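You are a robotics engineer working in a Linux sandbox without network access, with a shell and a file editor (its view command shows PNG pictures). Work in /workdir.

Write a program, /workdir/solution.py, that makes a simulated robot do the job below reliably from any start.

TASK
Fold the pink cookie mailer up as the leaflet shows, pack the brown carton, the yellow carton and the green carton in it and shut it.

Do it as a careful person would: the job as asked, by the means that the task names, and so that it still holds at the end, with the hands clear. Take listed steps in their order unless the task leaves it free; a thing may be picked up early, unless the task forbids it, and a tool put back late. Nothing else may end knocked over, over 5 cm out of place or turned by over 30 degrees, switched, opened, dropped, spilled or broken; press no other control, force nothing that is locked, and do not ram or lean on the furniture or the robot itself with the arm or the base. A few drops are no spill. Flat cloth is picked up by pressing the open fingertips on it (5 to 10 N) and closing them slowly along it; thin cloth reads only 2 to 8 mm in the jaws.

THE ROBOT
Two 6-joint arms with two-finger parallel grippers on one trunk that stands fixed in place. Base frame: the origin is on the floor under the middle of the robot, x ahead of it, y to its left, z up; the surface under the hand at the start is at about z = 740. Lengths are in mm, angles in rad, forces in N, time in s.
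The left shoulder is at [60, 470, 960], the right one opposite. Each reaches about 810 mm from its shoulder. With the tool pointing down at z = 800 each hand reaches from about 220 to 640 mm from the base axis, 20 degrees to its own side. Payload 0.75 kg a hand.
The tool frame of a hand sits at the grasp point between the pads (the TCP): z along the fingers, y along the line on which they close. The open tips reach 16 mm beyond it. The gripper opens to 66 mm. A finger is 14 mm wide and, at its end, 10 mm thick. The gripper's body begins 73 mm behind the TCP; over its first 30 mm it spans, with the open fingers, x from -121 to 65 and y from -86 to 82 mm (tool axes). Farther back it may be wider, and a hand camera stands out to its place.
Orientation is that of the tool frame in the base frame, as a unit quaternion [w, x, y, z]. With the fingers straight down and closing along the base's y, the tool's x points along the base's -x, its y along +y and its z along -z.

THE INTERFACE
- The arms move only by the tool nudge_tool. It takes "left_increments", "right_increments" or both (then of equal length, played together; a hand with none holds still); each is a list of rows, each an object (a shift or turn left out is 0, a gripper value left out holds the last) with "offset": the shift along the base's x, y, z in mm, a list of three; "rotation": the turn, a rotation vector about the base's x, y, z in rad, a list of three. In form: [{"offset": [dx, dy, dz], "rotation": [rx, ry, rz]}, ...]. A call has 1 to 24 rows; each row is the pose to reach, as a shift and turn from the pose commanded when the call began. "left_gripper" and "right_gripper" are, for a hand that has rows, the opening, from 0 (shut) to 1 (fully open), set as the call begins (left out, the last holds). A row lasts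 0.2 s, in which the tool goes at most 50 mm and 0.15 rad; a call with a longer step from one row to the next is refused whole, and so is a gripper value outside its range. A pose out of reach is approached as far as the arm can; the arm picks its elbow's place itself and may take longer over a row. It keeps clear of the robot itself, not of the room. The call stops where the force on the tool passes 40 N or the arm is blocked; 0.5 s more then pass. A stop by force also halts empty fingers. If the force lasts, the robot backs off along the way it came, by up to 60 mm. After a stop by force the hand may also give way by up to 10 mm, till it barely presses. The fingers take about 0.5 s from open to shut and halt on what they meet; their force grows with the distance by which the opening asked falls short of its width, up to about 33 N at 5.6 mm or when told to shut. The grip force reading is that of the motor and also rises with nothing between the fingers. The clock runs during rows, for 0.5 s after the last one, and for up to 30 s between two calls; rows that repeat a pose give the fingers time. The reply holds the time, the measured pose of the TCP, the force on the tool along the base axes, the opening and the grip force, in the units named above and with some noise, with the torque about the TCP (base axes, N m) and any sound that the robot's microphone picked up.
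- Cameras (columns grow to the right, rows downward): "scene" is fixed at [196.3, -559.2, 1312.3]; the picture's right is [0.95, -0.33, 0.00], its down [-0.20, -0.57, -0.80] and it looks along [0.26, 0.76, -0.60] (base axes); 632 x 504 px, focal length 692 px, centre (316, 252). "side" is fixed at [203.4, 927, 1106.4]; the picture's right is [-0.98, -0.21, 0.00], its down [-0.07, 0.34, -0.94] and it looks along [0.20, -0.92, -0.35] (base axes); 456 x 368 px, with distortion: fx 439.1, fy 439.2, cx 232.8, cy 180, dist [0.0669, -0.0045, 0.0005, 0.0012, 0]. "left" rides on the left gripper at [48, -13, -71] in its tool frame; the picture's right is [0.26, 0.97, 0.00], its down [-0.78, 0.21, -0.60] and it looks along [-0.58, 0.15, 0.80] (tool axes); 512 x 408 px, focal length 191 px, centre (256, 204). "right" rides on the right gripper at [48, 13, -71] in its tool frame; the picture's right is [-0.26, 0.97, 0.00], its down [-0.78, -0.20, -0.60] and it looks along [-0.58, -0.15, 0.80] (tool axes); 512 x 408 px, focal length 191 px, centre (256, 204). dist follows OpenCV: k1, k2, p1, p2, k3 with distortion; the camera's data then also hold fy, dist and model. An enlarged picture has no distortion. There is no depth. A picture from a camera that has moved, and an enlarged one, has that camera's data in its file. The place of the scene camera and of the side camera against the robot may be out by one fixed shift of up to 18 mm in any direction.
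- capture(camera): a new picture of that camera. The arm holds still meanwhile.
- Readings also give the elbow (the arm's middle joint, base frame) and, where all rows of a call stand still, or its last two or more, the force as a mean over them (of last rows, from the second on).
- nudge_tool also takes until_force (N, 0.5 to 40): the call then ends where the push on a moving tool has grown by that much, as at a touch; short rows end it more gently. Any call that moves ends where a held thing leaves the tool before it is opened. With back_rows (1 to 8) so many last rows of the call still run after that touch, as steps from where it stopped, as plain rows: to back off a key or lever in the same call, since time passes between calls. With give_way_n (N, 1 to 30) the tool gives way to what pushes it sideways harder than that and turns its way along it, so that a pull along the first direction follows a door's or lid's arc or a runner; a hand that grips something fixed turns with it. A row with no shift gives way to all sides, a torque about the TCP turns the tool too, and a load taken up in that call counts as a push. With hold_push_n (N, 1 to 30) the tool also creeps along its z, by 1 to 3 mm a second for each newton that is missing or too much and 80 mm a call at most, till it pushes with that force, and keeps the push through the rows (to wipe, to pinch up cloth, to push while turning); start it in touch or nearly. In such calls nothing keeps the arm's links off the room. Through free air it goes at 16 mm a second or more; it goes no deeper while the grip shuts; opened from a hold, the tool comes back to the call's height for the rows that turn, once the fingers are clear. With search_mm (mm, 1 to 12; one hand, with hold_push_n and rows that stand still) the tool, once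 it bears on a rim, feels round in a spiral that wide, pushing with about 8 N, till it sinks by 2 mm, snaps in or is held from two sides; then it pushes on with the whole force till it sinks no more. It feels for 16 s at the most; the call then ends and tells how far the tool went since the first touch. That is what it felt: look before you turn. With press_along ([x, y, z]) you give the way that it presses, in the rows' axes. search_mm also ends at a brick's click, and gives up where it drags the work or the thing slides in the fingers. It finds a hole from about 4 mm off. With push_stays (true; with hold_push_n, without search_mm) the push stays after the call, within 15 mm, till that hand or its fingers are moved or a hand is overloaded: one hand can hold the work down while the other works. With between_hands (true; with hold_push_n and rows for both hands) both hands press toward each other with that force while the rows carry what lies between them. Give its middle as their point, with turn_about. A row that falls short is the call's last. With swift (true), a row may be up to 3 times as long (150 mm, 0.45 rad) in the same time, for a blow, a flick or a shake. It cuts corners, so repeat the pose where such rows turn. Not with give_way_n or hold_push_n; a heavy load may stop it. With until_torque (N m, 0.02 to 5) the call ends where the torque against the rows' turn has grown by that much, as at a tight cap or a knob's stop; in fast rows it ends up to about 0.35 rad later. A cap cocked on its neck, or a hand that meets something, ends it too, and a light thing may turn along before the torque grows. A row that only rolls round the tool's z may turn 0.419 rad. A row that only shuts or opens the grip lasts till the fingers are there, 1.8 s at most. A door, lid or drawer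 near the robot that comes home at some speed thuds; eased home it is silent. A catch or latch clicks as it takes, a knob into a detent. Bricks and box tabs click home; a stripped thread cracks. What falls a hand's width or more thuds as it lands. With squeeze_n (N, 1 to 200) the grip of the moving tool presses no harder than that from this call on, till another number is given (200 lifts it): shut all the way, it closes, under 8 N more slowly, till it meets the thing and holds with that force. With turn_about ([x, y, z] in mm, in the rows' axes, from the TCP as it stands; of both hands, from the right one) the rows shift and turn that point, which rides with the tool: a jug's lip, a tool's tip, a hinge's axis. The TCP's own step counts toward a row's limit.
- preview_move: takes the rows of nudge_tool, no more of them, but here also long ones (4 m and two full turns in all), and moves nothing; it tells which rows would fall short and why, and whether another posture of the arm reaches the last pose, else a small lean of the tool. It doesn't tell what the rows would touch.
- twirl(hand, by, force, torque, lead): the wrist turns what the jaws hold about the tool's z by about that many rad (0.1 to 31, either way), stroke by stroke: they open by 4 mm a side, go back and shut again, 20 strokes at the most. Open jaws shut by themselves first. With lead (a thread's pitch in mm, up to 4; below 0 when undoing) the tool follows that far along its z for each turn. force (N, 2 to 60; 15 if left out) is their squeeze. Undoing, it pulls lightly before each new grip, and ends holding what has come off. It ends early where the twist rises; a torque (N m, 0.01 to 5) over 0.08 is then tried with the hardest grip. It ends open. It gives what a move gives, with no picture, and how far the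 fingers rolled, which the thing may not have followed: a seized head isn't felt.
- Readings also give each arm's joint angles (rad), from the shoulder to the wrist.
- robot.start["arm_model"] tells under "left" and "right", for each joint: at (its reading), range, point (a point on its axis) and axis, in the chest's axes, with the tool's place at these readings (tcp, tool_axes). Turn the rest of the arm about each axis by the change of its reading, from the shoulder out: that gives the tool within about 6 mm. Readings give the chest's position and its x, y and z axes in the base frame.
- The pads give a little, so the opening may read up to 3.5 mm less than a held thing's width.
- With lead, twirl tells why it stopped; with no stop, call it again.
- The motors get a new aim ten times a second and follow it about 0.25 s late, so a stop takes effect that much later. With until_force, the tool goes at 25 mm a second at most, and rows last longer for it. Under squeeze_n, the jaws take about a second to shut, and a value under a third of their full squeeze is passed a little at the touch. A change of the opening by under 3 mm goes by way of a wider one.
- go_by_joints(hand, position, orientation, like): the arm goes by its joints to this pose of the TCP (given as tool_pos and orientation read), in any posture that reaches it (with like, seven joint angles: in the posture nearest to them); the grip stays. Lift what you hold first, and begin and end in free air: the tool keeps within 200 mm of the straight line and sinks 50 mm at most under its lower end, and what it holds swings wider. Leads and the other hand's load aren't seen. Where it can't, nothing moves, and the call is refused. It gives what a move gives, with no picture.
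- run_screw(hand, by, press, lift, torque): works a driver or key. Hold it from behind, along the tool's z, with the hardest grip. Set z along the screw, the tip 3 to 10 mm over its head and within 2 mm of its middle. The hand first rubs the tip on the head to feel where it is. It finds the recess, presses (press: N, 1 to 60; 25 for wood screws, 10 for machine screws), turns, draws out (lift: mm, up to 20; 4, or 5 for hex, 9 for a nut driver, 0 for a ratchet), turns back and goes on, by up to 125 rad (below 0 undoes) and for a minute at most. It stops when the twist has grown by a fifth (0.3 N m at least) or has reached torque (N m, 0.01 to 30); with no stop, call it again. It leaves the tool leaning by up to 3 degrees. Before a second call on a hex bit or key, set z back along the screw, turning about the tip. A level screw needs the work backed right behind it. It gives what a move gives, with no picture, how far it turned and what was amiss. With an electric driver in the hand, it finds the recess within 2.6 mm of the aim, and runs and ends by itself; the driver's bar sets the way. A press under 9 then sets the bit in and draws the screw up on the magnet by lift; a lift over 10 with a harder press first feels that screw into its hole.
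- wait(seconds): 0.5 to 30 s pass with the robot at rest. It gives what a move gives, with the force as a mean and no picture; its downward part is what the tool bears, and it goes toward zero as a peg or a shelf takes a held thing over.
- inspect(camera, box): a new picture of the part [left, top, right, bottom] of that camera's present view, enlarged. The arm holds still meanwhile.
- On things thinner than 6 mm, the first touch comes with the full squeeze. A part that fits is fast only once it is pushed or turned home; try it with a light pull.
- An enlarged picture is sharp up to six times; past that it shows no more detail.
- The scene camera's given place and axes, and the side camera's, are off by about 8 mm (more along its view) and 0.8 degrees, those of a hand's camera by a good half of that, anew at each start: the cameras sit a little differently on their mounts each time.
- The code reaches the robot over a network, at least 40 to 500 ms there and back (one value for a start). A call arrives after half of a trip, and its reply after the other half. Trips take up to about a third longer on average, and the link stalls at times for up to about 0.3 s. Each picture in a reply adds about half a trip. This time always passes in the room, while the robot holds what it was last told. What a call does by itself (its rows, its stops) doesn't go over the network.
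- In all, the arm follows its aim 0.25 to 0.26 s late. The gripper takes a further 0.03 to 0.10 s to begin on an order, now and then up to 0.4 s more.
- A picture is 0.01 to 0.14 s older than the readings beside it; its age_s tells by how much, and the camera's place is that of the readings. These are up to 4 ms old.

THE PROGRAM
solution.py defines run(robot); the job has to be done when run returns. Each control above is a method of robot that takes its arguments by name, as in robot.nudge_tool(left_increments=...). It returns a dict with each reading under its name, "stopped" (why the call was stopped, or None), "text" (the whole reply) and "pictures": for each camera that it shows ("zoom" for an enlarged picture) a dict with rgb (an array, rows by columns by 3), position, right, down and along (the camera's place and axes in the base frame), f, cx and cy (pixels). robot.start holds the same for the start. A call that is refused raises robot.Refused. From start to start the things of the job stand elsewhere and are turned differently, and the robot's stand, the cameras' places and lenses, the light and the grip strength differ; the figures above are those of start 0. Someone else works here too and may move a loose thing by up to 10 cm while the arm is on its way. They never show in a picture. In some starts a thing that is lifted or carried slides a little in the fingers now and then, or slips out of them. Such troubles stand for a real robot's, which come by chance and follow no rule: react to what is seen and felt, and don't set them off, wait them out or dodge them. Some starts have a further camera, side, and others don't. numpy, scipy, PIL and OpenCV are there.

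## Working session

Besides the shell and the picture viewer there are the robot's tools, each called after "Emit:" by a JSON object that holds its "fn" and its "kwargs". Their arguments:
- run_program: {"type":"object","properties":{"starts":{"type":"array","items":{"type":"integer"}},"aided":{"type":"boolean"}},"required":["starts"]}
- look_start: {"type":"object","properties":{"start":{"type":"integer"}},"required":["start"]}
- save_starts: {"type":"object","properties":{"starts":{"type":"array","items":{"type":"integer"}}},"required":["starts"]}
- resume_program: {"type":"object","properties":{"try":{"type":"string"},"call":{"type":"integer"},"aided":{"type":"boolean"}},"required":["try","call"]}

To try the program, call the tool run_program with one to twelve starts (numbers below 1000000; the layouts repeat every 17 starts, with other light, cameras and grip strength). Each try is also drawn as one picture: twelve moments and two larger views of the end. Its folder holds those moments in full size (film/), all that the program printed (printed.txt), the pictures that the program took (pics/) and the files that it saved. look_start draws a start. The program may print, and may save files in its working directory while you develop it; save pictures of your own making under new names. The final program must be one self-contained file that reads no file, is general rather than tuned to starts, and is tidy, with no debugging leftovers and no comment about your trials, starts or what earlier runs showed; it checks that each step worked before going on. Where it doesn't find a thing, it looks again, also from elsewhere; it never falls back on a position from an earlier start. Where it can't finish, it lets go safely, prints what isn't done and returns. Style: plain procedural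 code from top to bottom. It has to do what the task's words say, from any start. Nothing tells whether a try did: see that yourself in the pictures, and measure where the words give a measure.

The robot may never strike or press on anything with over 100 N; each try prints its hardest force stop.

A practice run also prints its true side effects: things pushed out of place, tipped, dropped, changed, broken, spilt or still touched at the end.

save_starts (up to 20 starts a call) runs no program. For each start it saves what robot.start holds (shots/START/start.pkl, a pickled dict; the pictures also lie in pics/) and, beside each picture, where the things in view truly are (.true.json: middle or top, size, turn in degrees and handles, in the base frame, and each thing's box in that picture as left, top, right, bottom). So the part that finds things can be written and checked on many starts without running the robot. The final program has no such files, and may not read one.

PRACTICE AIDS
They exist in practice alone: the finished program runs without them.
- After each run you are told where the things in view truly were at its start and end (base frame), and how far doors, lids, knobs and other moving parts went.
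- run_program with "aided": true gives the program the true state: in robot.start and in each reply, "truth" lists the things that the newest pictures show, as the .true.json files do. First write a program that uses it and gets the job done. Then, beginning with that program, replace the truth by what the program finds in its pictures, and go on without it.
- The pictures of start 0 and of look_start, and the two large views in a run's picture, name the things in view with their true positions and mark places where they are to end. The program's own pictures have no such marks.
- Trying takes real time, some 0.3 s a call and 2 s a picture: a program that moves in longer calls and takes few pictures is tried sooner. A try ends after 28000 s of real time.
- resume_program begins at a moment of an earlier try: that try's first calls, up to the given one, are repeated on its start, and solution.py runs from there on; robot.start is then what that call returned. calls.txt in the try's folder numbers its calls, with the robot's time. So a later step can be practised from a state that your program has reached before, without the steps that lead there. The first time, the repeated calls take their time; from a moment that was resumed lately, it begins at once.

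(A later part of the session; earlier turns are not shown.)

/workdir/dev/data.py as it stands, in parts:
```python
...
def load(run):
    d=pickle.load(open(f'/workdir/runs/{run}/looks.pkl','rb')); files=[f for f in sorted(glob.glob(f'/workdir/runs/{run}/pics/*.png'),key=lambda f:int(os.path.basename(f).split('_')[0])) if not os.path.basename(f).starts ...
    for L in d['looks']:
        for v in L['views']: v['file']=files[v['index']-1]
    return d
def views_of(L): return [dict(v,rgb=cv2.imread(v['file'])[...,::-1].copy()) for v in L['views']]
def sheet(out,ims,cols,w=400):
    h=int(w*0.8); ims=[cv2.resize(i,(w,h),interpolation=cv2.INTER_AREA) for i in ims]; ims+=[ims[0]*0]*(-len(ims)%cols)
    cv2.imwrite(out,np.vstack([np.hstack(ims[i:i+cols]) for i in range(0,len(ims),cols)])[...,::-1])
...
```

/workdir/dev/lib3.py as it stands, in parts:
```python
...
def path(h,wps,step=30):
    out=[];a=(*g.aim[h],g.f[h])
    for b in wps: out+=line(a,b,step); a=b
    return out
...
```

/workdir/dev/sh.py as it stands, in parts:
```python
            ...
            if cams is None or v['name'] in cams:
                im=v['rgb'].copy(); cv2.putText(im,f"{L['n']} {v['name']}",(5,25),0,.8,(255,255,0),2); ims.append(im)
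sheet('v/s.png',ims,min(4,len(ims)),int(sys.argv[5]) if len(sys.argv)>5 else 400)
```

View /workdir/runs/107_start8/film.png

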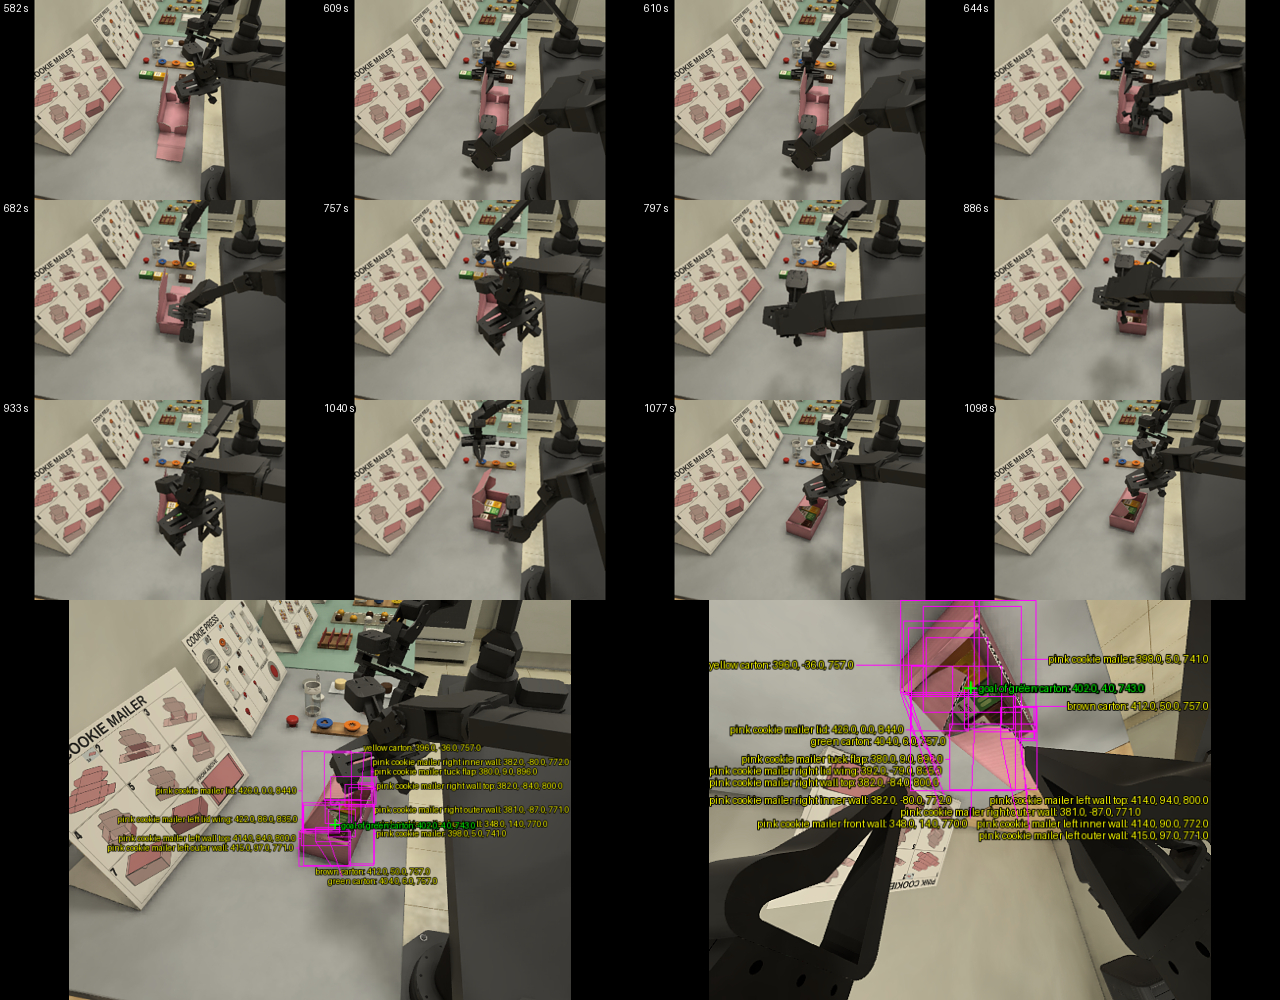

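```bash
cd /workdir && sed -n '63,400p' runs/107_start8/trace.txt | grep -v "look:\|regain\|view_from" | cut -c1-175 | sed 's/<shut_side:[0-9]*//; s/<fold_flaps:[0-9]*//; s/<pack:[0-9]*//' | awk 'NR<=75'
```

```text
      true [375.4  21.3   1. ]
      TRUE lid=7 lfe=89 lbe=90 lo=90 lt=82 li=97 rfe=91 rbe=83
      front=86 back=83 lid=7 lfe=90 lbe=90 lo=90 lt=96 li=92 rfe=93 rbe=86 [378.8  20.4   0.7]
==== shut_side right
351 t670 pinch_front:1389 l tip[-51.3  67.8  88.6] err[1.6 0.5 0.1] F[-2.6  3.   0.8] w49.4 
354 t672 pinch_front:1391 l tip[-53.4  39.2  35.1] err[-0.4 -0.8  0.1] F[-2.5  2.6  1.7] w49.4 
355 t674 pinch_front:1393 l tip[-53.4  38.6  34.5] err[-0.4 -1.4 -0.6] F[-0.2  0.5  4.8] w2.8 
356 t674 seat:1360<pinch_front:1395 l tip[-53.3  38.7  34.4] err[-0.3 -1.3 -0.6] F[-0.2 -1.1 10.4] w2.8 
357 t676 carry:1370<pinch_front:1396 l tip[-51.9  37.7  35. ] err[-0.5 -1.   0.6] F[ 3.1 -2.9 -1.6] w2.8 
      true [374.4  19.3  -1. ]
      TRUE front=89 back=82 lid=8 lfe=89 lbe=90 lo=90 lt=82 li=97 rfe=91 rbe=83
      front=89 back=83 lid=7 lfe=90 lbe=90 lo=90 lt=92 li=87 rfe=91 rbe=84 [376.9  21.2  -0.2]
362 t682 tip_over:1685 r tip[   0.6 -265.2   89.1] err[-1.4 -0.2 -0.9] F[0.4 0.7 1.7] w0.0 
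363 t684 tip_over:1686 l tip[-51.6  47.   48.2] err[-0.1 -0.1  0.3] F[ 3.5 -3.3 -2.5] w2.8 
364 t686 tip_over:1687 r tip[  -0.2 -193.    27.6] err[-2.2 -1.  -2.4] F[-3.9 -2.   2.4] w0.0 
365 t688 tip_over:1688 l tip[-51.6  36.4  35.6] err[-0.2  0.2  1.2] F[-4.1  3.2  0.5] w2.8 r tip[   1.1 -178.4   31.3] err[-0.9 -2.  -3.4] F[ 0.3  0.  -3.7] w0.
366 t694 roll_side:1693 r tip[ -1.2 -90.7  86. ] err[ 5.1 -5.2 -0.7] F[-0.7 -7.   2.5] w0.0 
367 t695 roll_side:1694 r tip[  -5.  -111.    89.7] err[1.3 0.9 2.7] F[3.  5.7 0.9] w52.3 
368 t698 roll_side:1695 r tip[ -1.7 -72.8  18.4] err[-1.2  1.1  0.4] F[-3.2 -0.7  1.5] w52.3 
       52:87/49(b83 f90)
370 t700 click_side:1720 r tip[ -1.2 -80.4  18.3] err[-1.3 -0.5 -1.7] F[ 2.6  4.1 -1.8] w34.1 
371 t701 click_side:1720 r tip[ -1.4 -87.3  17.8] err[-1.4 -2.3 -5.2] F[ 4.1  7.  -3.5] w22.0 
372 t702 click_side:1720 r tip[  0.9 -91.8  21.1] err[ 0.9 -2.8 -5. ] F[ 3.5  6.7 -4.8] w8.6 
373 t704 click_side:1721 r tip[ -0.1 -93.1  20. ] err[-0.1 -4.  -6. ] F[ 4.5  7.2 14.2] w8.6 
374 t705 click_side:1723 r tip[ -0.6 -93.3  19.9] err[-0.5 -4.2 -6.1] F[ 3.7  3.4 11.7] w8.8 
       52:87/49(b83 f90) 9:70/110
376 t706 click_side:1724 r tip[ -0.7 -92.8  19.8] err[-0.6 -3.7 -4.2] F[ 3.7  4.1 16.6] w8.8 
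377 t707 click_side:1723 r tip[ -0.5 -92.4  19.4] err[-0.4 -3.3 -4.6] F[ 2.8  4.2 15.9] w9.0 heard: click
378 t708 click_side:1724 r tip[ -0.7 -92.7  19.1] err[-0.7 -3.7 -1.9] F[ 0.1  1.4 16.3] w9.0 
379 t709 click_side:1723 r tip[ -2.2 -92.8  14.6] err[-2.1 -3.7 -6.3] F[ 2.   4.1 13.6] w9.5 
380 t710 click_side:1724 r tip[ -2.5 -93.2   9.8] err[-2.4 -4.1 -7.2] F[-0.3  2.3 12.1] w9.5 
381 t711 click_side:1725 r tip[ -0.8 -90.1  13.1] err[-0.7 -4.  -2.9] F[ 0.3 -0.2 -2.2] w34.3 
382 t712 click_side:1726 r tip[ -0.9 -90.1  12.8] err[-1.  -2.1 -3.2] F[ 4.2  4.6 -3. ] w24.3 
      /49(b83 f90) 9:70/110 24:81/98
384 t713 click_side:1720 r tip[ -2.1 -82.3  16.1] err[-2.1 -2.2 -3.9] F[-4.4 -6.1  2.4] w35.1 
385 t714 click_side:1720 r tip[  0.1 -86.7  20.1] err[ 0.2 -1.7 -2.9] F[ 3.8  5.4 -1.9] w21.6 
386 t715 click_side:1720 r tip[ -0.2 -92.1  20.4] err[-0.2 -3.1 -5.6] F[ 4.1  6.9 -0.8] w9.1 
387 t717 click_side:1721 r tip[ -0.7 -92.8  19.8] err[-0.6 -3.7 -6.2] F[ 4.6  6.6 16.5] w9.1 
388 t718 click_side:1723 r tip[ -0.4 -92.9  19.9] err[-0.3 -3.9 -6.1] F[ 4.3  6.3 15.7] w9.1 
      f90) 9:70/110 24:81/98 9:81/99
390 t719 click_side:1724 r tip[ -1.2 -92.3  19.9] err[-1.1 -3.2 -4.1] F[ 2.3  1.7 15.6] w9.1 
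391 t720 click_side:1723 r tip[ -0.3 -92.7  19.7] err[-0.3 -3.6 -4.3] F[ 2.3  3.2 14.9] w9.2 
392 t720 click_side:1724 r tip[ -0.1 -92.1  19.3] err[-0.1 -3.1 -1.7] F[ 0.4  1.6 16.7] w9.3 
393 t721 click_side:1723 r tip[ -2.2 -93.1  13.7] err[-2.2 -4.  -7.2] F[ 2.6  3.  10.8] w9.3 
394 t722 click_side:1724 r tip[ -2.6 -93.5   9.8] err[-2.5 -4.3 -7.1] F[ 1.8  3.2 11.8] w9.4 
395 t724 click_side:1725 r tip[ -0.9 -87.1  13.5] err[-0.9 -1.  -2.5] F[-0.9 -1.7 -3.1] w33.5 
396 t725 click_side:1726 r tip[ -0.2 -90.   14.1] err[-0.2 -1.9 -1.9] F[ 3.6  4.2 -1.7] w15.2 
      /110 24:81/98 9:81/99 15:82/97
398 t726 click_side:1730 r tip[ -0.9 -91.4  20.1] err[-0.9 -3.3 -3.9] F[-0.5  0.3 -2. ] w39.5 
399 t727 click_side:1731 r tip[-10.6 -89.7  96.1] err[-0.5 -0.7 -3.9] F[-0.6 -1.1 -1.7] w39.5 
400 t729 unpinch:1374 l tip[-51.5  35.2  34. ] err[-0.  -1.1 -0.4] F[-0.9  0.9  0.4] w50.3 
401 t730 unpinch:1375 l tip[-49.2  61.   86.9] err[ 2.2 -2.5 -0.9] F[ 2.9 -3.1 -1.2] w50.3 
402 t731 unpinch:1376 l tip[-50.5 131.7 136.8] err[ 0.9 -1.8 -1. ] F[ 3.4 -3.2 -0.4] w50.3 
      true [377.4  18.2   0. ]
      TRUE lid=8 lfe=89 lt=82 li=97 rfe=89 ro=90 rt=82 ri=97
      front=90 back=85 lid=7 tuck=-3 lfe=90 lbe=91 lo=92 lt=82 li=95 rfe=90 rbe=90 ro=89 rt=70 ri=108 [379.7  20.1  -0. ]
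==== pack brown 45.5
414 t752 take_carton:1832 l tip[-59.9 321.1 245.6] err[-0.2  1.2 -0.4] F[ 1.4 -1.2 -0.1] w65.8 r tip[   8.6 -273.3  143.3] err[-0.2 -0.6 -1.3] F[ 5.2  2.7 -0.4] w65.
415 t753 take_carton:1833 r tip[   8.4 -273.8  117.9] err[-0.3 -1.1 -1.7] F[1.5 0.7 1.6] w65.6 
417 t755 take_carton:1835 r tip[ -16.6 -274.5   36.8] err[-0.6 -0.5 -2. ] F[0.6 1.  2.4] w55.8 
418 t757 settle:381<take_carton:1836 r tip[ -15.5 -274.7   38.5] err[ 0.4 -0.7 -0.2] F[1.5 0.4 2.1] w55.8 
419 t758 take_carton:1837 r tip[ -23.5 -275.    16.2] err[ 0.1 -1.2  1.2] F[ 2.2 -0.5  1.6] w55.8 
420 t760 take_carton:1839 r tip[ -25.6 -274.6   14.1] err[-1.9 -0.8 -0.9] F[0.6 0.1 3.4] w38.8 
421 t761 take_carton:1840 r tip[ -25.6 -274.6   14.1] err[-1.9 -0.8 -0.9] F[ 0.1 -1.5  4.7] w38.8 
422 t762 take_carton:1843 r tip[ -25.1 -275.    83.7] err[-1.4 -1.1 -1.3] F[-1.8 -1.1 -3.1] w38.8 
423 t763 pack:1898 r tip[ -24.8 -281.4   87.1] err[-1.1 -1.4  0.4] F[ 4.2  3.4 -1.7] w38.8 
424 t768 pack:1899 r tip[   3.5 -283.6  101.8] err[ 0.1 -3.2 -3. ] F[ 3.7  2.9 -1.5] w38.8 
425 t770 pack:1899 r tip[   3.4 -280.2  104.6] err[-0.6 -0.2 -0.4] F[ 3.9  3.  -0.7] w38.8 
426 t773 pack:1900 r tip[ 2.6 44.  97.4] err[-1.3 -1.4 -2.6] F[ -4.4 -10.3  -0.7] w38.8 
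      true [377.4  18.2   0. ]
      TRUE front=90 back=84 lid=8 lfe=89 lbe=89 lo=90 lt=82 li=97 rt=82
      front=90 back=85 lid=6 lfe=90 lbe=91 lw=3 lo=90 lt=83 li=94 rfe=90 rbe=89 ro=89 rt=85 ri=110 [377.9  20.2   0.2]
431 t786 pack:1902 r tip[ 2.7 44.2 80.4] err[-1.3 -1.2 -3.6] F[ 5.4 12.3 -0.9] w38.8 
432 t787 settle:381 r tip[ 3.1 44.8 82.5] err[-0.8 -0.7 -1.4] F[ 0.1  0.1 -1.1] w38.8 
433 t789 settle:381 r tip[ 4.5 46.3 88.1] err[0.5 0.7 4.1] F[-1.4 -2.4 -2.8] w38.8 
```

```bash
cd /workdir && sed -n '63,400p' runs/107_start8/trace.txt | grep -v "look:\|regain\|view_from" | cut -c1-175 | sed 's/<shut_side:[0-9]*//; s/<fold_flaps:[0-9]*//; s/<pack:[0-9]*//' | awk 'NR>75' | grep -v take_carton
```

```text
434 t791 pack:1904 r tip[ 5.5 47.  32.1] err[1.5 1.5 4.1] F[0.9 2.4 4.6] w38.8 
436 t793 release_carton:1849<release_carton:2279 r tip[ 5.6 47.4 32.2] err[1.6 1.8 4.2] F[-2.7 -3.7  1.4] w45.8 
437 t794 pack:1907 r tip[ 4.4 45.6 72.8] err[0.4 0.1 2.9] F[-1.3 -1.8 -2.2] w46.0 
438 t797 pack:1908 r tip[   5.8 -196.8  154.6] err[1.9 3.1 4.6] F[ 3.1  3.4 -0.5] w46.0 
      true [377.4  23.2  -1. ]
      TRUE lid=8 lfe=89 lo=90 lt=82 li=97 rfe=89 rt=82 ri=97
      front=89 back=83 lid=8 lfe=91 lbe=91 lo=91 lt=80 li=98 rfe=90 rbe=89 ro=90 rt=81 ri=108 [379.3  23.8  -0.3]
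==== pack yellow -45.5
459 t826 pack:1898 r tip[ 105.6 -278.8   86.6] err[-0.1  0.7 -0.1] F[ 4.3  3.9 -1.9] w38.9 
460 t827 pack:1899 r tip[   5.1 -279.7  107.1] err[1.1 0.3 2.1] F[ 3.7  2.3 -1.5] w38.9 
461 t829 pack:1900 r tip[  3.6 -47.1  98.7] err[-0.3 -1.5 -1.3] F[-4.  -5.3 -0.2] w38.9 
      true [377.4  23.2  -1. ]
      TRUE front=90 back=84 lid=8 lt=82 rfe=89 rbe=89 ro=90 rt=82 ri=97
      front=90 back=85 lid=7 lfe=91 lbe=92 lo=90 lt=78 li=96 rfe=90 rbe=89 ro=89 rt=87 ri=97 [378.5  23.7  -0.4]
466 t835 pack:1902 r tip[  4.4 -45.7  84.5] err[ 0.4 -0.2  0.5] F[0.5 0.4 0.9] w38.9 
467 t838 pack:1904 r tip[  4.6 -44.9  30.4] err[0.6 0.6 2.4] F[0.5 0.4 4. ] w38.9 
469 t839 release_carton:1849<release_carton:2279 r tip[  3.7 -44.3  30.4] err[-0.3  1.3  2.4] F[-0.5 -1.5 -0.1] w45.7 
470 t841 pack:1907 r tip[  3.8 -45.3  68.4] err[-0.2  0.2 -1.5] F[ 0.2 -1.  -3.2] w45.7 
471 t843 pack:1908 r tip[   3.8 -198.2  150.2] err[-0.2  1.7  0.2] F[2.8 4.1 0.8] w45.7 
      true [376.3  17.3   0. ]
      TRUE lid=8 lfe=89 lt=82 li=97 rfe=89 ro=90 rt=83 ri=97
      front=90 back=85 lid=7 tuck=-3 lfe=91 lbe=92 lw=-3 lo=90 lt=76 li=101 rfe=90 rbe=90 ro=90 rt=85 ri=97 [378.8  17.6  -0. ]
==== pack green 0
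493 t879 pack:1898 r tip[ 182.8 -278.1   85.6] err[ 0.   1.8 -1.1] F[ 5.9  4.  -2.1] w38.9 
494 t880 pack:1899 r tip[   5.7 -278.4  106. ] err[1.7 1.6 1. ] F[ 3.9  1.9 -1. ] w38.9 
495 t883 pack:1900 r tip[ 3.3 -1.9 98.2] err[-0.6 -1.8 -1.8] F[-3.6 -7.6 -1.3] w38.9 
      true [376.3  17.3   0. ]
      TRUE front=90 back=84 lid=8 lo=90 lt=82 li=97 rt=83 ri=97
      front=90 back=84 lid=7 lfe=91 lbe=92 lo=90 lt=73 li=97 rfe=90 rbe=90 ro=88 rt=83 ri=97 [378.3  17.1   0.2]
500 t892 pack:1902 r tip[ 2.4  2.3 84.3] err[-1.6  2.3  0.3] F[1.7 1.7 1.1] w38.9 
501 t894 settle:381 r tip[ 4.7 -1.5 79.1] err[ 0.8 -1.5 -4.9] F[0.7 4.5 0.6] w38.9 
502 t896 settle:381 r tip[ 4.7 -0.4 84.6] err[ 0.8 -0.3  0.6] F[-1.5 -2.7  0.1] w38.9 
503 t898 pack:1904 r tip[ 5.3  3.6 44.9] err[ 1.2  3.4 12.8] F[-0.8  3.1  9.6] w38.9 
505 t900 release_carton:1849<release_carton:2279 r tip[ 5.5  3.1 44.9] err[ 1.4  2.9 12.9] F[ 1.3  3.1 -0.2] w45.9 
506 t901 pack:1907 r tip[ 3.4 -0.6 72.5] err[-0.6 -0.6  2.5] F[ 0.3  2.  -2.1] w45.9 
507 t904 pack:1908 r tip[   6.  -199.   154.7] err[2.  0.9 4.7] F[ 3.7  4.2 -0.5] w45.9 
      true [376.3  17.3   0. ]
      TRUE lid=8 lfe=89 lo=90 lt=82 li=97 rfe=89 rt=83 ri=97
      front=90 back=83 lid=8 lfe=91 lbe=93 lo=91 lt=76 li=100 rfe=91 rbe=90 ro=90 rt=82 ri=100 [379.3  17.6  -0. ]
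==== fold_flaps left
519 t925 hold_side:1918 r tip[ -41.5 -160.5  132.2] err[ 2.2 -0.8  4.9] F[ 3.1  4.4 -0.5] w35.8 
520 t926 hold_side:1919 r tip[-32.5 -92.7 109.2] err[ 1.3 -2.9  1.9] F[-3.7 -5.1 -0.5] w35.8 
523 t929 hold_side:1921 r tip[-26.4 -90.5  71.1] err[ 1.8 -0.8  3.4] F[0.9 2.  1.5] w35.8 
524 t931 settle:381<hold_side:1922 r tip[-28.7 -89.1  68.4] err[-0.6  0.5  0.7] F[0.5 1.4 2. ] w35.8 
525 t932 hold_side:1923 r tip[-23.7 -90.5  39.5] err[ 0.2 -0.8  1.5] F[0.6 1.2 2. ] w35.8 
526 t933 hold_side:1924 r tip[-24.1 -91.1  37.5] err[-0.1 -1.4 -0.5] F[-0.   1.7 11.8] w8.7 
      true [376.3  16.3   0. ]
      TRUE front=90 back=84 lid=8 rfe=90 rbe=90 ro=90 rt=82 ri=98
      front=90 back=85 lid=6 lfe=92 lbe=93 lo=90 lt=74 li=100 rfe=92 rbe=90 ro=90 rt=83 ri=98 [379.2  15.2   0.1]
531 t941 fold_tuck:1953 l tip[ 52.2 125.9 187.9] err[-0.2 -0.1 -1.6] F[-2.8  1.9  2.1] w50.2 
532 t943 fold_tuck:1954 l tip[ 50.   55.9 186.1] err[-2.5 -0.1 -3.4] F[-4.2  3.   1.4] w50.2 
533 t944 settle:381<fold_tuck:1955 l tip[ 52.2  56.8 189.3] err[-0.2  0.8 -0.2] F[-4.4  2.3  0.7] w50.2 
534 t945 fold_tuck:1956 l tip[ 53.3  55.9 188.4] err[ 0.9 -0.1 -1.1] F[-2.7  3.2  2.1] w1.6 
535 t949 fold_tuck:1958 l tip[ 45.4  54.4 157.3] err[-2.2 -1.6  0.6] F[-6.6  0.8  4. ] w1.6 
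536 t952 fold_tuck:1959 l tip[ 42.1  54.6 177. ] err[-1.3 -1.4 -0.6] F[-1.3 -1.4 -1.9] w1.6 
537 t952 fold_tuck:1960 l tip[ 44.8  55.9 177.6] err[ 1.2 -0.1  0.1] F[-0.5  0.2 -3.4] w29.8 
538 t954 fold_tuck:1961 l tip[ 43.8 125.5 177.8] err[ 0.2 -0.5  0.3] F[ 4.4 -2.6 -3.4] w29.8 
      true [378.3  16.2  -1. ]
      TRUE front=90 back=83 lid=5 tuck=49 rfe=90 rbe=90 ro=90 rt=83 ri=98
      front=90 back=82 lid=6 tuck=49 lfe=92 lbe=93 lo=90 lt=73 li=39 rfe=92 rbe=91 ro=90 rt=85 ri=95 [380.2  14.6  -0.9]
543 t965 fold_wing:1975 l tip[104.1 184.4 189.5] err[ 1.1 -0.6 -0.2] F[-6.1  0.4 -0.6] w66.0 
544 t968 fold_wing:1976 l tip[115.9 113.6  98.5] err[ 0.8 -0.4 -0.9] F[-5.   1.9  2.1] w66.0 
545 t972 fold_wing:1977 l tip[69.3 56.9 99.5] err[-0.8  0.9 -1. ] F[-5.9  4.4  1.9] w66.1 
546 t973 fold_wing:1978 l tip[ 60.4  57.4 100. ] err[ 4.   3.4 -0.9] F[ 6.4  0.2 -0.1] w10.7 
547 t974 fold_wing:1979 l tip[ 59.7  60.3 100.6] err[-0.4  0.2 -0.2] F[-2.8  1.  -1.1] w65.8 
548 t977 fold_wing:1980 l tip[ 64.4 170.1 101. ] err[1.4 0.1 0.3] F[ 5.1 -2.  -4. ] w65.7 
549 t978 free_side:1933 r tip[-21.9 -89.3  38.5] err[ 1.7 -2.3  0.5] F[ 0.6  0.4 -2.3] w34.0 
550 t980 free_side:1934 r tip[-34.5 -87.3 117.6] err[ 0.1 -0.1  0.4] F[-0.1 -0.  -3.1] w34.0 
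551 t981 free_side:1935 r tip[ -34.7 -158.1  157. ] err[ 0.  -0.9 -0.2] F[ 2.7  5.3 -0.7] w34.0 
      true [383.3  13.1  -3. ]
      TRUE lid=6 tuck=48 lfe=89 lw=85 lt=82 li=97 rfe=89 ro=90 rt=82 ri=97
      front=90 back=83 lid=6 tuck=49 lfe=93 lbe=93 lw=88 lo=92 lt=74 li=97 rfe=93 rbe=91 ro=90 rt=81 ri=100 [384.9  13.8  -3.2]
==== fold_flaps right
557 t992 hold_side:1918 l tip[-43.3 159.9 128.2] err[0.4 0.2 0.9] F[-3.9  4.2 -0.4] w35.5 
558 t993 hold_side:1919 l tip[-34.4  90.9 109.1] err[-0.7  1.2  1.8] F[-3.1  3.8 -0.5] w35.5 
561 t995 hold_side:1921 l tip[-26.3  89.7  69.9] err[ 1.9 -0.1  2.2] F[ 1.  -0.5  2.5] w35.5 
562 t996 settle:381<hold_side:1922 l tip[-29.2  88.5  67. ] err[-1.1 -1.2 -0.7] F[ 1.1 -0.6  1.5] w35.5 
563 t998 settle:381<hold_side:1922 l tip[-28.1  91.2  66.8] err[ 0.1  1.5 -0.9] F[ 1.8 -0.6  0.8] w35.5 
564 t999 hold_side:1923 l tip[-24.7  91.5  37.7] err[-0.7  1.7 -0.3] F[-0.8  0.2  1.9] w35.5 
565 t1001 hold_side:1924 l tip[-24.8  92.   35.9] err[-0.8  2.3 -2.1] F[ 1.5 -1.   9.7] w8.7 
566 t1002 carry:1370<hold_side:1927 l tip[-24.4  91.   36.9] err[-0.4  1.2 -1.1] F[-5.   5.5  0.5] w8.6 
567 t1003 hold_side:1928 l tip[-24.8  90.9  35.9] err[-0.7  1.2 -2.1] F[ 2.2 -2.9  9.9] w8.6 
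      true [383.1   3.1  -8. ]
      TRUE front=90 back=83 lid=6 tuck=48 lfe=90 lbe=90 lw=85 lo=90 lt=82 li=98
      front=90 back=83 lid=6 tuck=48 lfe=93 lbe=94 lw=89 lo=91 lt=78 li=98 rfe=93 rbe=91 ro=90 rt=83 ri=101 [385.5   4.5  -8. ]
572 t1010 fold_wing:1975 r tip[ 101.6 -186.8  191.1] err[ 0.1 -1.8  0.6] F[0.1 0.2 1. ] w65.6 
573 t1012 fold_wing:1976 r tip[ 112.8 -115.4   99.3] err[-0.7 -1.4 -1.1] F[-3.9 -2.7  1.4] w65.6 
574 t1016 fold_wing:1977 r tip[ 68.7 -59.   97.9] err[ 0.1 -3.  -2.9] F[-4.2 -5.8  1.9] w65.9 
575 t1018 fold_wing:1978 r tip[ 59.5 -58.9  99.2] err[ 4.5 -4.8 -1.8] F[ 5.5  0.1 -3.2] w8.9 
576 t1019 fold_wing:1979 r tip[ 57.1 -61.3  99.9] err[-1.4 -1.3 -1. ] F[ 2.6  4.2 -3.8] w66.3 
577 t1021 fold_wing:1980 r tip[  61.7 -169.5  101.5] err[0.1 0.5 0.6] F[ 3.9  2.8 -3.2] w66.3 
578 t1022 free_side:1933 l tip[-21.9  87.   37.7] err[ 2.1  1.9 -0.3] F[-0.8  1.1 -3. ] w33.9 
579 t1024 free_side:1934 l tip[-34.3  85.2 116. ] err[ 0.8  0.  -1.2] F[-0.4  0.8 -2.3] w33.9 
580 t1026 free_side:1935 l tip[-33.3 154.1 155.7] err[ 1.7 -1.  -1.5] F[ 4.4 -3.2 -0.1] w33.9 
      true [388.2   7.1  -6. ]
      TRUE lid=7 tuck=46 lfe=89 lw=84 lt=82 li=98 rfe=89 rw=86 ro=90 rt=82 ri=97
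      front=89 back=83 lid=6 tuck=46 lfe=92 lbe=94 lw=86 lo=92 lt=77 li=98 rfe=93 rbe=91 rw=87 ro=90 rt=81 ri=97 [390.3   7.9  -5.6]
==== lower_lid
586 t1036 lower_lid:2028 l tip[-69.7 123.8 102.4] err[ 1.3  1.8 -1.6] F[ 2.  -1.8  1.8] w0.2 r tip[  82.7 -114.1  182.5] err[ 1.1 -1.6 -0.4] F[-6.1 -3.3 -0.3] w0.0 
587 t1038 lower_lid:2030 l tip[-71.4  15.2  32.4] err[-0.3  3.2 -1.5] F[-2.3  2.9  3.2] w0.2 
590 t1040 lower_lid:2032 l tip[-63.4  13.6  32.8] err[-0.3  1.6 -1.2] F[-2.5  1.8  2.6] w0.2 
591 t1042 lower_lid:2033 r tip[ 81.3   5.2 140.5] err[-0.2 -2.3 -2.3] F[-5.7 -5.3  0.8] w0.0 
592 t1046 lower_lid:2034 r tip[ -6.1   7.5 109.7] err[-0.3  0.   1.1] F[2.2 0.9 5. ] w0.0 
593 t1050 lower_lid:2035 r tip[  64.4 -112.9  185.4] err[-0.4 -0.4  1. ] F[ 5.6  3.5 -1.8] w0.0 
594 t1052 lower_lid:2036 l tip[-69.9 122.5 103.1] err[ 1.2  0.5 -0.9] F[ 3.6 -2.6 -3.9] w0.2 
      true [390.1   4.  -11. ]
      TRUE lid=26 tuck=46 lfe=90 lw=85 lt=82 li=97 rfe=90 rbe=90 rw=86 ro=90 rt=82 ri=97
      front=91 back=91 lid=26 tuck=46 lfe=92 lbe=94 lw=85 lo=89 lt=78 li=99 rfe=93 rbe=91 rw=89 ro=92 rt=77 ri=98 [391.2   2.7 -11.1]
==== fold_flaps left
600 t1062 hold_side:1918 r tip[ -44.3 -159.8  126.9] err[-0.5 -0.  -0.4] F[-0.8 -4.6 -0.5] w35.8 
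601 t1063 hold_side:1919 r tip[-35.6 -89.5 106.2] err[-1.8  0.2 -1.1] F[-0.9 -5.1  0.2] w35.7 
604 t1065 let_go:2115 l tip[-67.8  97.3 223.9] err[ 1.4 -1.9  3.9] F[ 0.9 -0.5 -1.3] w66.0 
605 t1066 let_go:2115 r tip[-35.1 -88.5 106.2] err[-1.4  1.2 -1.1] F[-0.4  0.7 -0.2] w57.7 
606 t1068 let_go:2117 r tip[-42.4 -90.6 155.6] err[-1.7 -0.9 -1.2] F[-0.8 -0.6 -3.2] w57.7 
607 t1069 let_go:2118 r tip[ -40.2 -149.5  236.3] err[0.5 0.2 0.2] F[1.5 6.1 1.4] w57.7 
      true [405.7  40.8 -16. ]
      TRUE front=91 lid=25 tuck=47 lfe=90 lw=85 lt=82 rfe=90 rw=86 ro=90 rt=82 ri=97
      front=91 back=92 lid=24 tuck=49 lfe=92 lbe=94 lw=85 lo=90 lt=77 li=96 rfe=93 rbe=91 rw=86 ro=89 rt=74 ri=100 [409.4  40.9 -15.5]
      true [405.7  40.8 -16. ]
      TRUE front=91 lid=25 tuck=47 lfe=90 lw=85 lo=90 lt=82 li=97 rfe=90 rbe=90 rw=86 ro=90 rt=82 ri=97
      front=91 back=91 lid=25 tuck=47 lfe=92 lbe=94 lw=87 lo=90 lt=74 li=92 rfe=93 rbe=91 rw=86 ro=90 rt=78 ri=98 [408.5  40.1 -15.4]
==== fold_flaps right
618 t1082 hold_side:1918 l tip[-43.1 161.1 126.7] err[ 0.7  1.4 -0.6] F[-5.6  1.9 -1. ] w36.0 
619 t1083 hold_side:1919 l tip[-33.3  91.6 104.3] err[ 0.6  1.9 -3. ] F[-5.6  3.4  1. ] w35.8 
622 t1086 let_go:2115 l tip[-32.6  91.3 103.7] err[ 1.2  1.5 -3.6] F[-1.5  1.4  0. ] w57.9 
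623 t1088 let_go:2117 l tip[-40.4  89.7 154. ] err[ 0.3 -0.1 -2.8] F[-0.6  0.  -2.9] w57.9 
624 t1089 let_go:2118 l tip[-39.4 149.8 234.3] err[ 1.4  0.1 -1.8] F[-0.3 -0.8 -3.3] w57.9 
625 t1090 let_go:2115 r tip[ -18.5 -113.   219.5] err[-1.1  3.1  0.2] F[-0.5 -2.1  0.9] w65.4 
      true [405.1   1.8 -11. ]
      TRUE front=91 lid=25 tuck=48 lw=85 lo=90 lt=82 li=97 rw=86 ro=90 rt=82 ri=97
      front=91 back=91 lid=25 tuck=51 lfe=92 lbe=94 lw=86 lo=90 lt=69 li=90 rfe=93 rbe=91 rw=87 ro=91 rt=83 ri=97 [406.8   2.  -11.2]
      true [405.1   1.8 -11. ]
      TRUE front=91 lid=25 tuck=48 lw=85 lo=90 lt=82 li=97 rw=86 ro=90 rt=82 ri=97
      front=91 back=92 lid=25 tuck=48 lfe=92 lbe=94 lw=86 lo=89 lt=71 li=92 rfe=94 rbe=91 rw=88 ro=92 rt=80 ri=96 [407.    0.9 -11.2]
==== fold_flaps left
```

```bash
cd /workdir && cat dev/data.py && python3 - <<'E'
import sys; sys.path.insert(0,'/workdir/dev')
from data import *
d=load('107_start8'); ims=[]
for L in d['looks']:
    print(L['n'],L['kind'],L['step'],[(v['name'],v['index']) for v in L['views']],L.get('colours')) if 500<L['n']<520 else 0
E
grep -n "def fold_wing" -A32 runs/101_start12/solution.py | head -60
```

```text
import sys,pickle,glob,os,numpy as np,cv2,time
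src=''.join(open(f).read() for f in sorted(glob.glob('/workdir/f/p?_*.py'))); exec(compile(src,'solution.py','exec'))
np.set_printoptions(precision=1,suppress=True,linewidth=200)
def load(run):
    d=pickle.load(open(f'/workdir/runs/{run}/looks.pkl','rb')); files=[f for f in sorted(glob.glob(f'/workdir/runs/{run}/pics/*.png'),key=lambda f:int(os.path.basename(f).split('_')[0])) if not os.path.basename(f).startswith('000')]
    for L in d['looks']:
        for v in L['views']: v['file']=files[v['index']-1]
    return d
def views_of(L): return [dict(v,rgb=cv2.imread(v['file'])[...,::-1].copy()) for v in L['views']]
def sheet(out,ims,cols,w=400):
    h=int(w*0.8); ims=[cv2.resize(i,(w,h),interpolation=cv2.INTER_AREA) for i in ims]; ims+=[ims[0]*0]*(-len(ims)%cols)
    cv2.imwrite(out,np.vstack([np.hstack(ims[i:i+cols]) for i in range(0,len(ims),cols)])[...,::-1])
def true_xy(L,c,yaw):
    o,p,a=L['off']; return vec(*(p+rz(a)[:2,:2]@(vec(*c[:2])-o)),yaw+a)
504 held pack green 0 [('right', 64)] None
512 track pack green 0 [('left', 65), ('right', 66), ('scene', 67), ('side', 68)] None
518 cartons pack green 0 [('right', 69), ('right', 70), ('right', 71)] ['brown']
518 cartons pack green 0 [('right', 69), ('right', 70), ('right', 71)] ['yellow']
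518 cartons pack green 0 [('right', 69), ('right', 70), ('right', 71)] ['green']
```

```bash
cd /workdir && ls runs/107_start8/pics/*.png | wc -l; ls runs/107_start8/pics | head -4; python3 - <<'E'
import sys; sys.path.insert(0,'/workdir/dev')
from data import *
d=load('107_start8'); ims=[]
for L in d['looks']:
    if L['n'] in (504,512,499) or L['n']==518 and L['colours']==['brown']:
        for v in views_of(L):
            im=v['rgb'].copy(); cv2.putText(im,f"{L['n']} {v['name']}",(5,25),0,.8,(255,255,0),2); ims.append(im)
sheet('v/s.png',ims,4,400)
E
grep -n "wing" runs/101_start12/solution.py | head -20
```

```text
119
320_zoom.json
320_zoom.png
323_zoom.json
323_zoom.png
206:        P['wing'+n]=('lid',(0,s*82.2),(s,0),f([(111.6,82.6),(113.7,93.7),(119.7,104.2),(130.2,114.7),(141.6,123.7),(153.3,131.2),(183.9,131.2),(201.3,84),(201.3,82.6)]))
518:        see('',(120,40,60),170); w,l,k=(g.T.get(n,{'now':0})['now'] for n in ('back wall','lid','left lid wing'))
761:def wing(h,width=14,wait=5):
762:    s=SIDE[h]; g.what='wing'; g.lid=lid_frame(*lid_now()); name='wing'+h[0].upper(); near=((30,40*s,100),150); T=lambda n,v,w=66:pincer(h,n,v,42,w)
768:    go(h,[T(33,90),T(30,170)],step=12,free=False); see('wing free',*near)
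```

View /workdir/v/s.png

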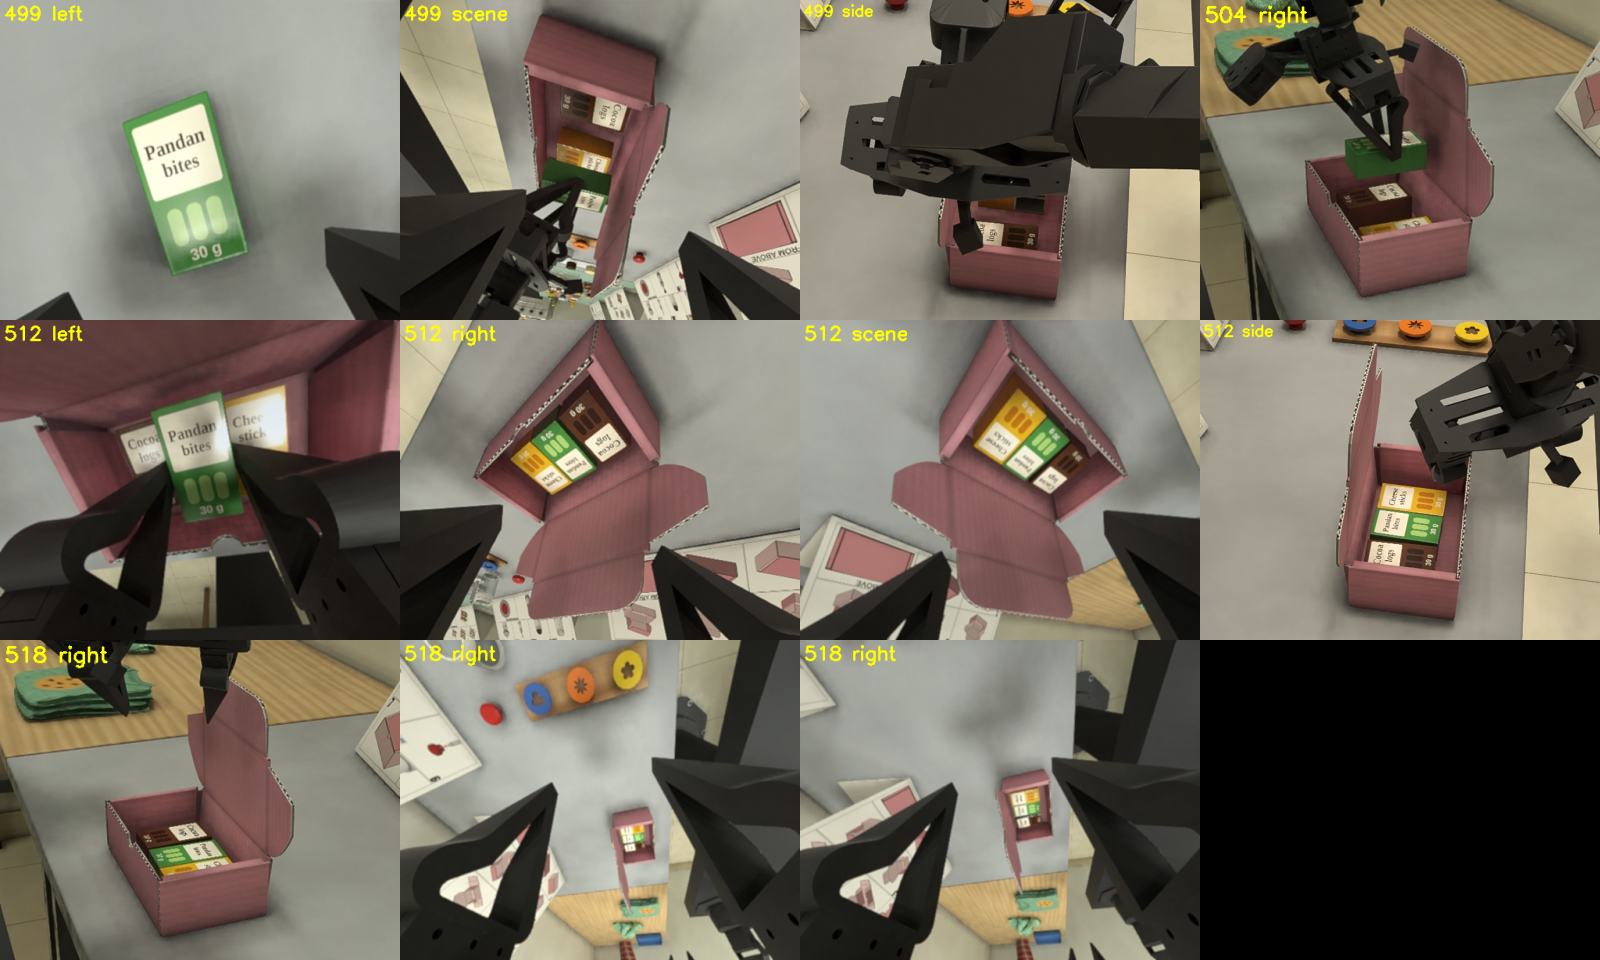

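```bash
cd /workdir && sed -n 745,775p runs/101_start12/solution.py | cut -c1-260; grep -h "wing free" runs/0[789]*/printed.txt runs/10[01]*/printed.txt | cut -c1-200 | tail -8; grep -h "wing(" runs/0[789]*/solution.py | grep -v "^def" | sort | uniq -c | cut -c1-200 | tail
```

```text
    a0=0
    for a in (top,):
        g.ang_path=lambda k:{'tuck':a0+(a-a0)*k,'lid':-(a0+(a-a0)*k)/12,'back':w-a/25}; go(h,[T(b) for b in np.linspace(a0,a,9)[1:]],step=10,free=False); see('tuck %d'%a,(30,0,110),170); show(h); a0=a
    call('wait',seconds=wait); g.ang.update(tuck=70,lid=0,back=w)
    go(h,[T(b) for b in np.linspace(top,top*.58,5)[1:]],step=12,free=False); go(h,[T(top*.58)],grip=30,free=False); go(h,T(top*.58,70),step=14); see('tuck free',(30,0,110),170)
def pincer(h,n,v,z,w,lean_=62):
    """the front finger's pad at n ahead of the lid"""
    H,Q=g.lid; R=Q@ori(h,0,lean_,90); return C(H+Q@V(-n,SIDE[h]*v,z),R,V(0,-np.sign(R[0,1])*w/2,14))
def tuck2(h,width=6,wait=10):
    g.what='tuck2'; g.lid=lid_frame(*lid_now()); near=((30,0,110),170); T=lambda n,v,z,w=40:pincer(h,n,v,z,w,72)
    goj(h,T(30,125,135),grip=40); go(h,T(30,48,130),step=15)
    for b,w in ((90,(30,48,106)),(120,(29,48,85)),(145,(22,48,68))):
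        g.ang['tuck']=b; go(h,T(*w),step=7,free=False); see(str(w),*near)
    g.ang['tuck']=175; go(h,line(T(22,48,68),T(width-1.5,48,66,width),n=3),grip=width,step=50,free=False); see('squeezed',*near); show(h); call('wait',seconds=wait)
    go(h,line(T(width-1.5,48,66,width),T(52,48,66,66),n=4),grip=66,step=50,free=False); g.ang['tuck']=108
    go(h,[T(54,160,70,66)],step=14,free=False); see('tuck free',*near)
def wing(h,width=14,wait=5):
    s=SIDE[h]; g.what='wing'; g.lid=lid_frame(*lid_now()); name='wing'+h[0].upper(); near=((30,40*s,100),150); T=lambda n,v,w=66:pincer(h,n,v,42,w)
    goj(h,T(-24,165),grip=66); go(h,T(-22,114),step=15)
    g.ang_path=lambda k:{name:130*k}; go(h,[T(*w) for w in ((10,112),(25,103),(33,90),(32,74),(23,56))],step=7,free=False)
    g.ang[name]=150
    go(h,line(T(23,56),T(width,54,width+1.5),n=3),grip=width+1.5,step=50,free=False); see('squeezed',*near); show(h); call('wait',seconds=wait)
    go(h,line(T(width,54,width+1.5),T(33,60),n=3),grip=66,step=50,free=False); g.ang[name]=88
    go(h,[T(33,90),T(30,170)],step=12,free=False); see('wing free',*near)
def guide(h,z=0,fz=0):
    R=ori(h,-22,62,90) if 0 else ori(h,-18,8,-180); return C(V(-53,SIDE[h]*48,60+z),R,f=-Z*fz)
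def shut(h):
    o=OTHER[h]; s=SIDE[h]; g.what='shut'; w,l=lid_now(); near=((10,0,70),170); H=V(52.5,0,59.3); R=ori(h,0,48,90)
    goj(o,backstop(o,25),grip=0); go(o,backstop(o),step=8)
    def T(e,off=0,fz=0):
        d=V(-cos(e),0,sin(e)); n=V(sin(e),0,cos(e)); r=np.interp(e,[0,40,100],[62,62,75])
356 wing free ANG bw=84 llw=90 tf=104? [376.0, 21.0, 742.0] -1.0 0
392 wing free ANG bw=84 llw=89 rlw=89 tf=104? [374.0, 23.0, 741.0] -1.0 0
411 wing free ANG bw=84 fw=90 llw=87 tf=53? [374.0, 13.0, 742.0] -3.0 0
437 wing free ANG bw=84 fw=90 llw=87 rlw=88 tf=53? [373.0, 16.0, 741.0] -3.0 0
      1     free_side('right'); away('right'); refind(); hold_side('left'); refind(); wing('right'); free_side('left'); away('left'); refind(); save('wingR'); shut('right')
      1     free_side('right'); away('right'); refind(); hold_side('left'); refind(); wing('right',14,.5); free_side('left'); away('left'); globals().update(angles=A,show=S); refind(); save('wingR'); 
      1     free_side('right'); away('right'); refind(); hold_side('left'); refind(); wing('right',14,.5); free_side('left'); away('left'); refind(); save('wingR'); shut3('right')
      1     free_side('right'); away('right'); refind(); hold_side('left'); refind(); wing('right',9,.5); free_side('left'); away('left'); globals().update(angles=A,show=S); refind(); save('wingR'); l
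      1     g.only=('lid','tuck','back wall'); hold_side('right'); refind(); save('held'); tuck('left'); refind(); save('tuck'); tuck2('left'); refind(); save('tuck2'); wing('left'); save('wingL')
      1     hold_side('right'); refind(); save('held'); tuck('left'); refind(); save('tuck'); tuck2('left'); refind(); save('tuck2'); wing('left'); save('wingL')
      2     hold_side('right'); refind(); tuck('left',100,.5); g.ang['tuck']=58; refind(); wing('left',14,.5)
      1     hold_side('right'); refind(); tuck('left',100,.5); g.ang['tuck']=58; refind(); wing('left',9,.5)
```

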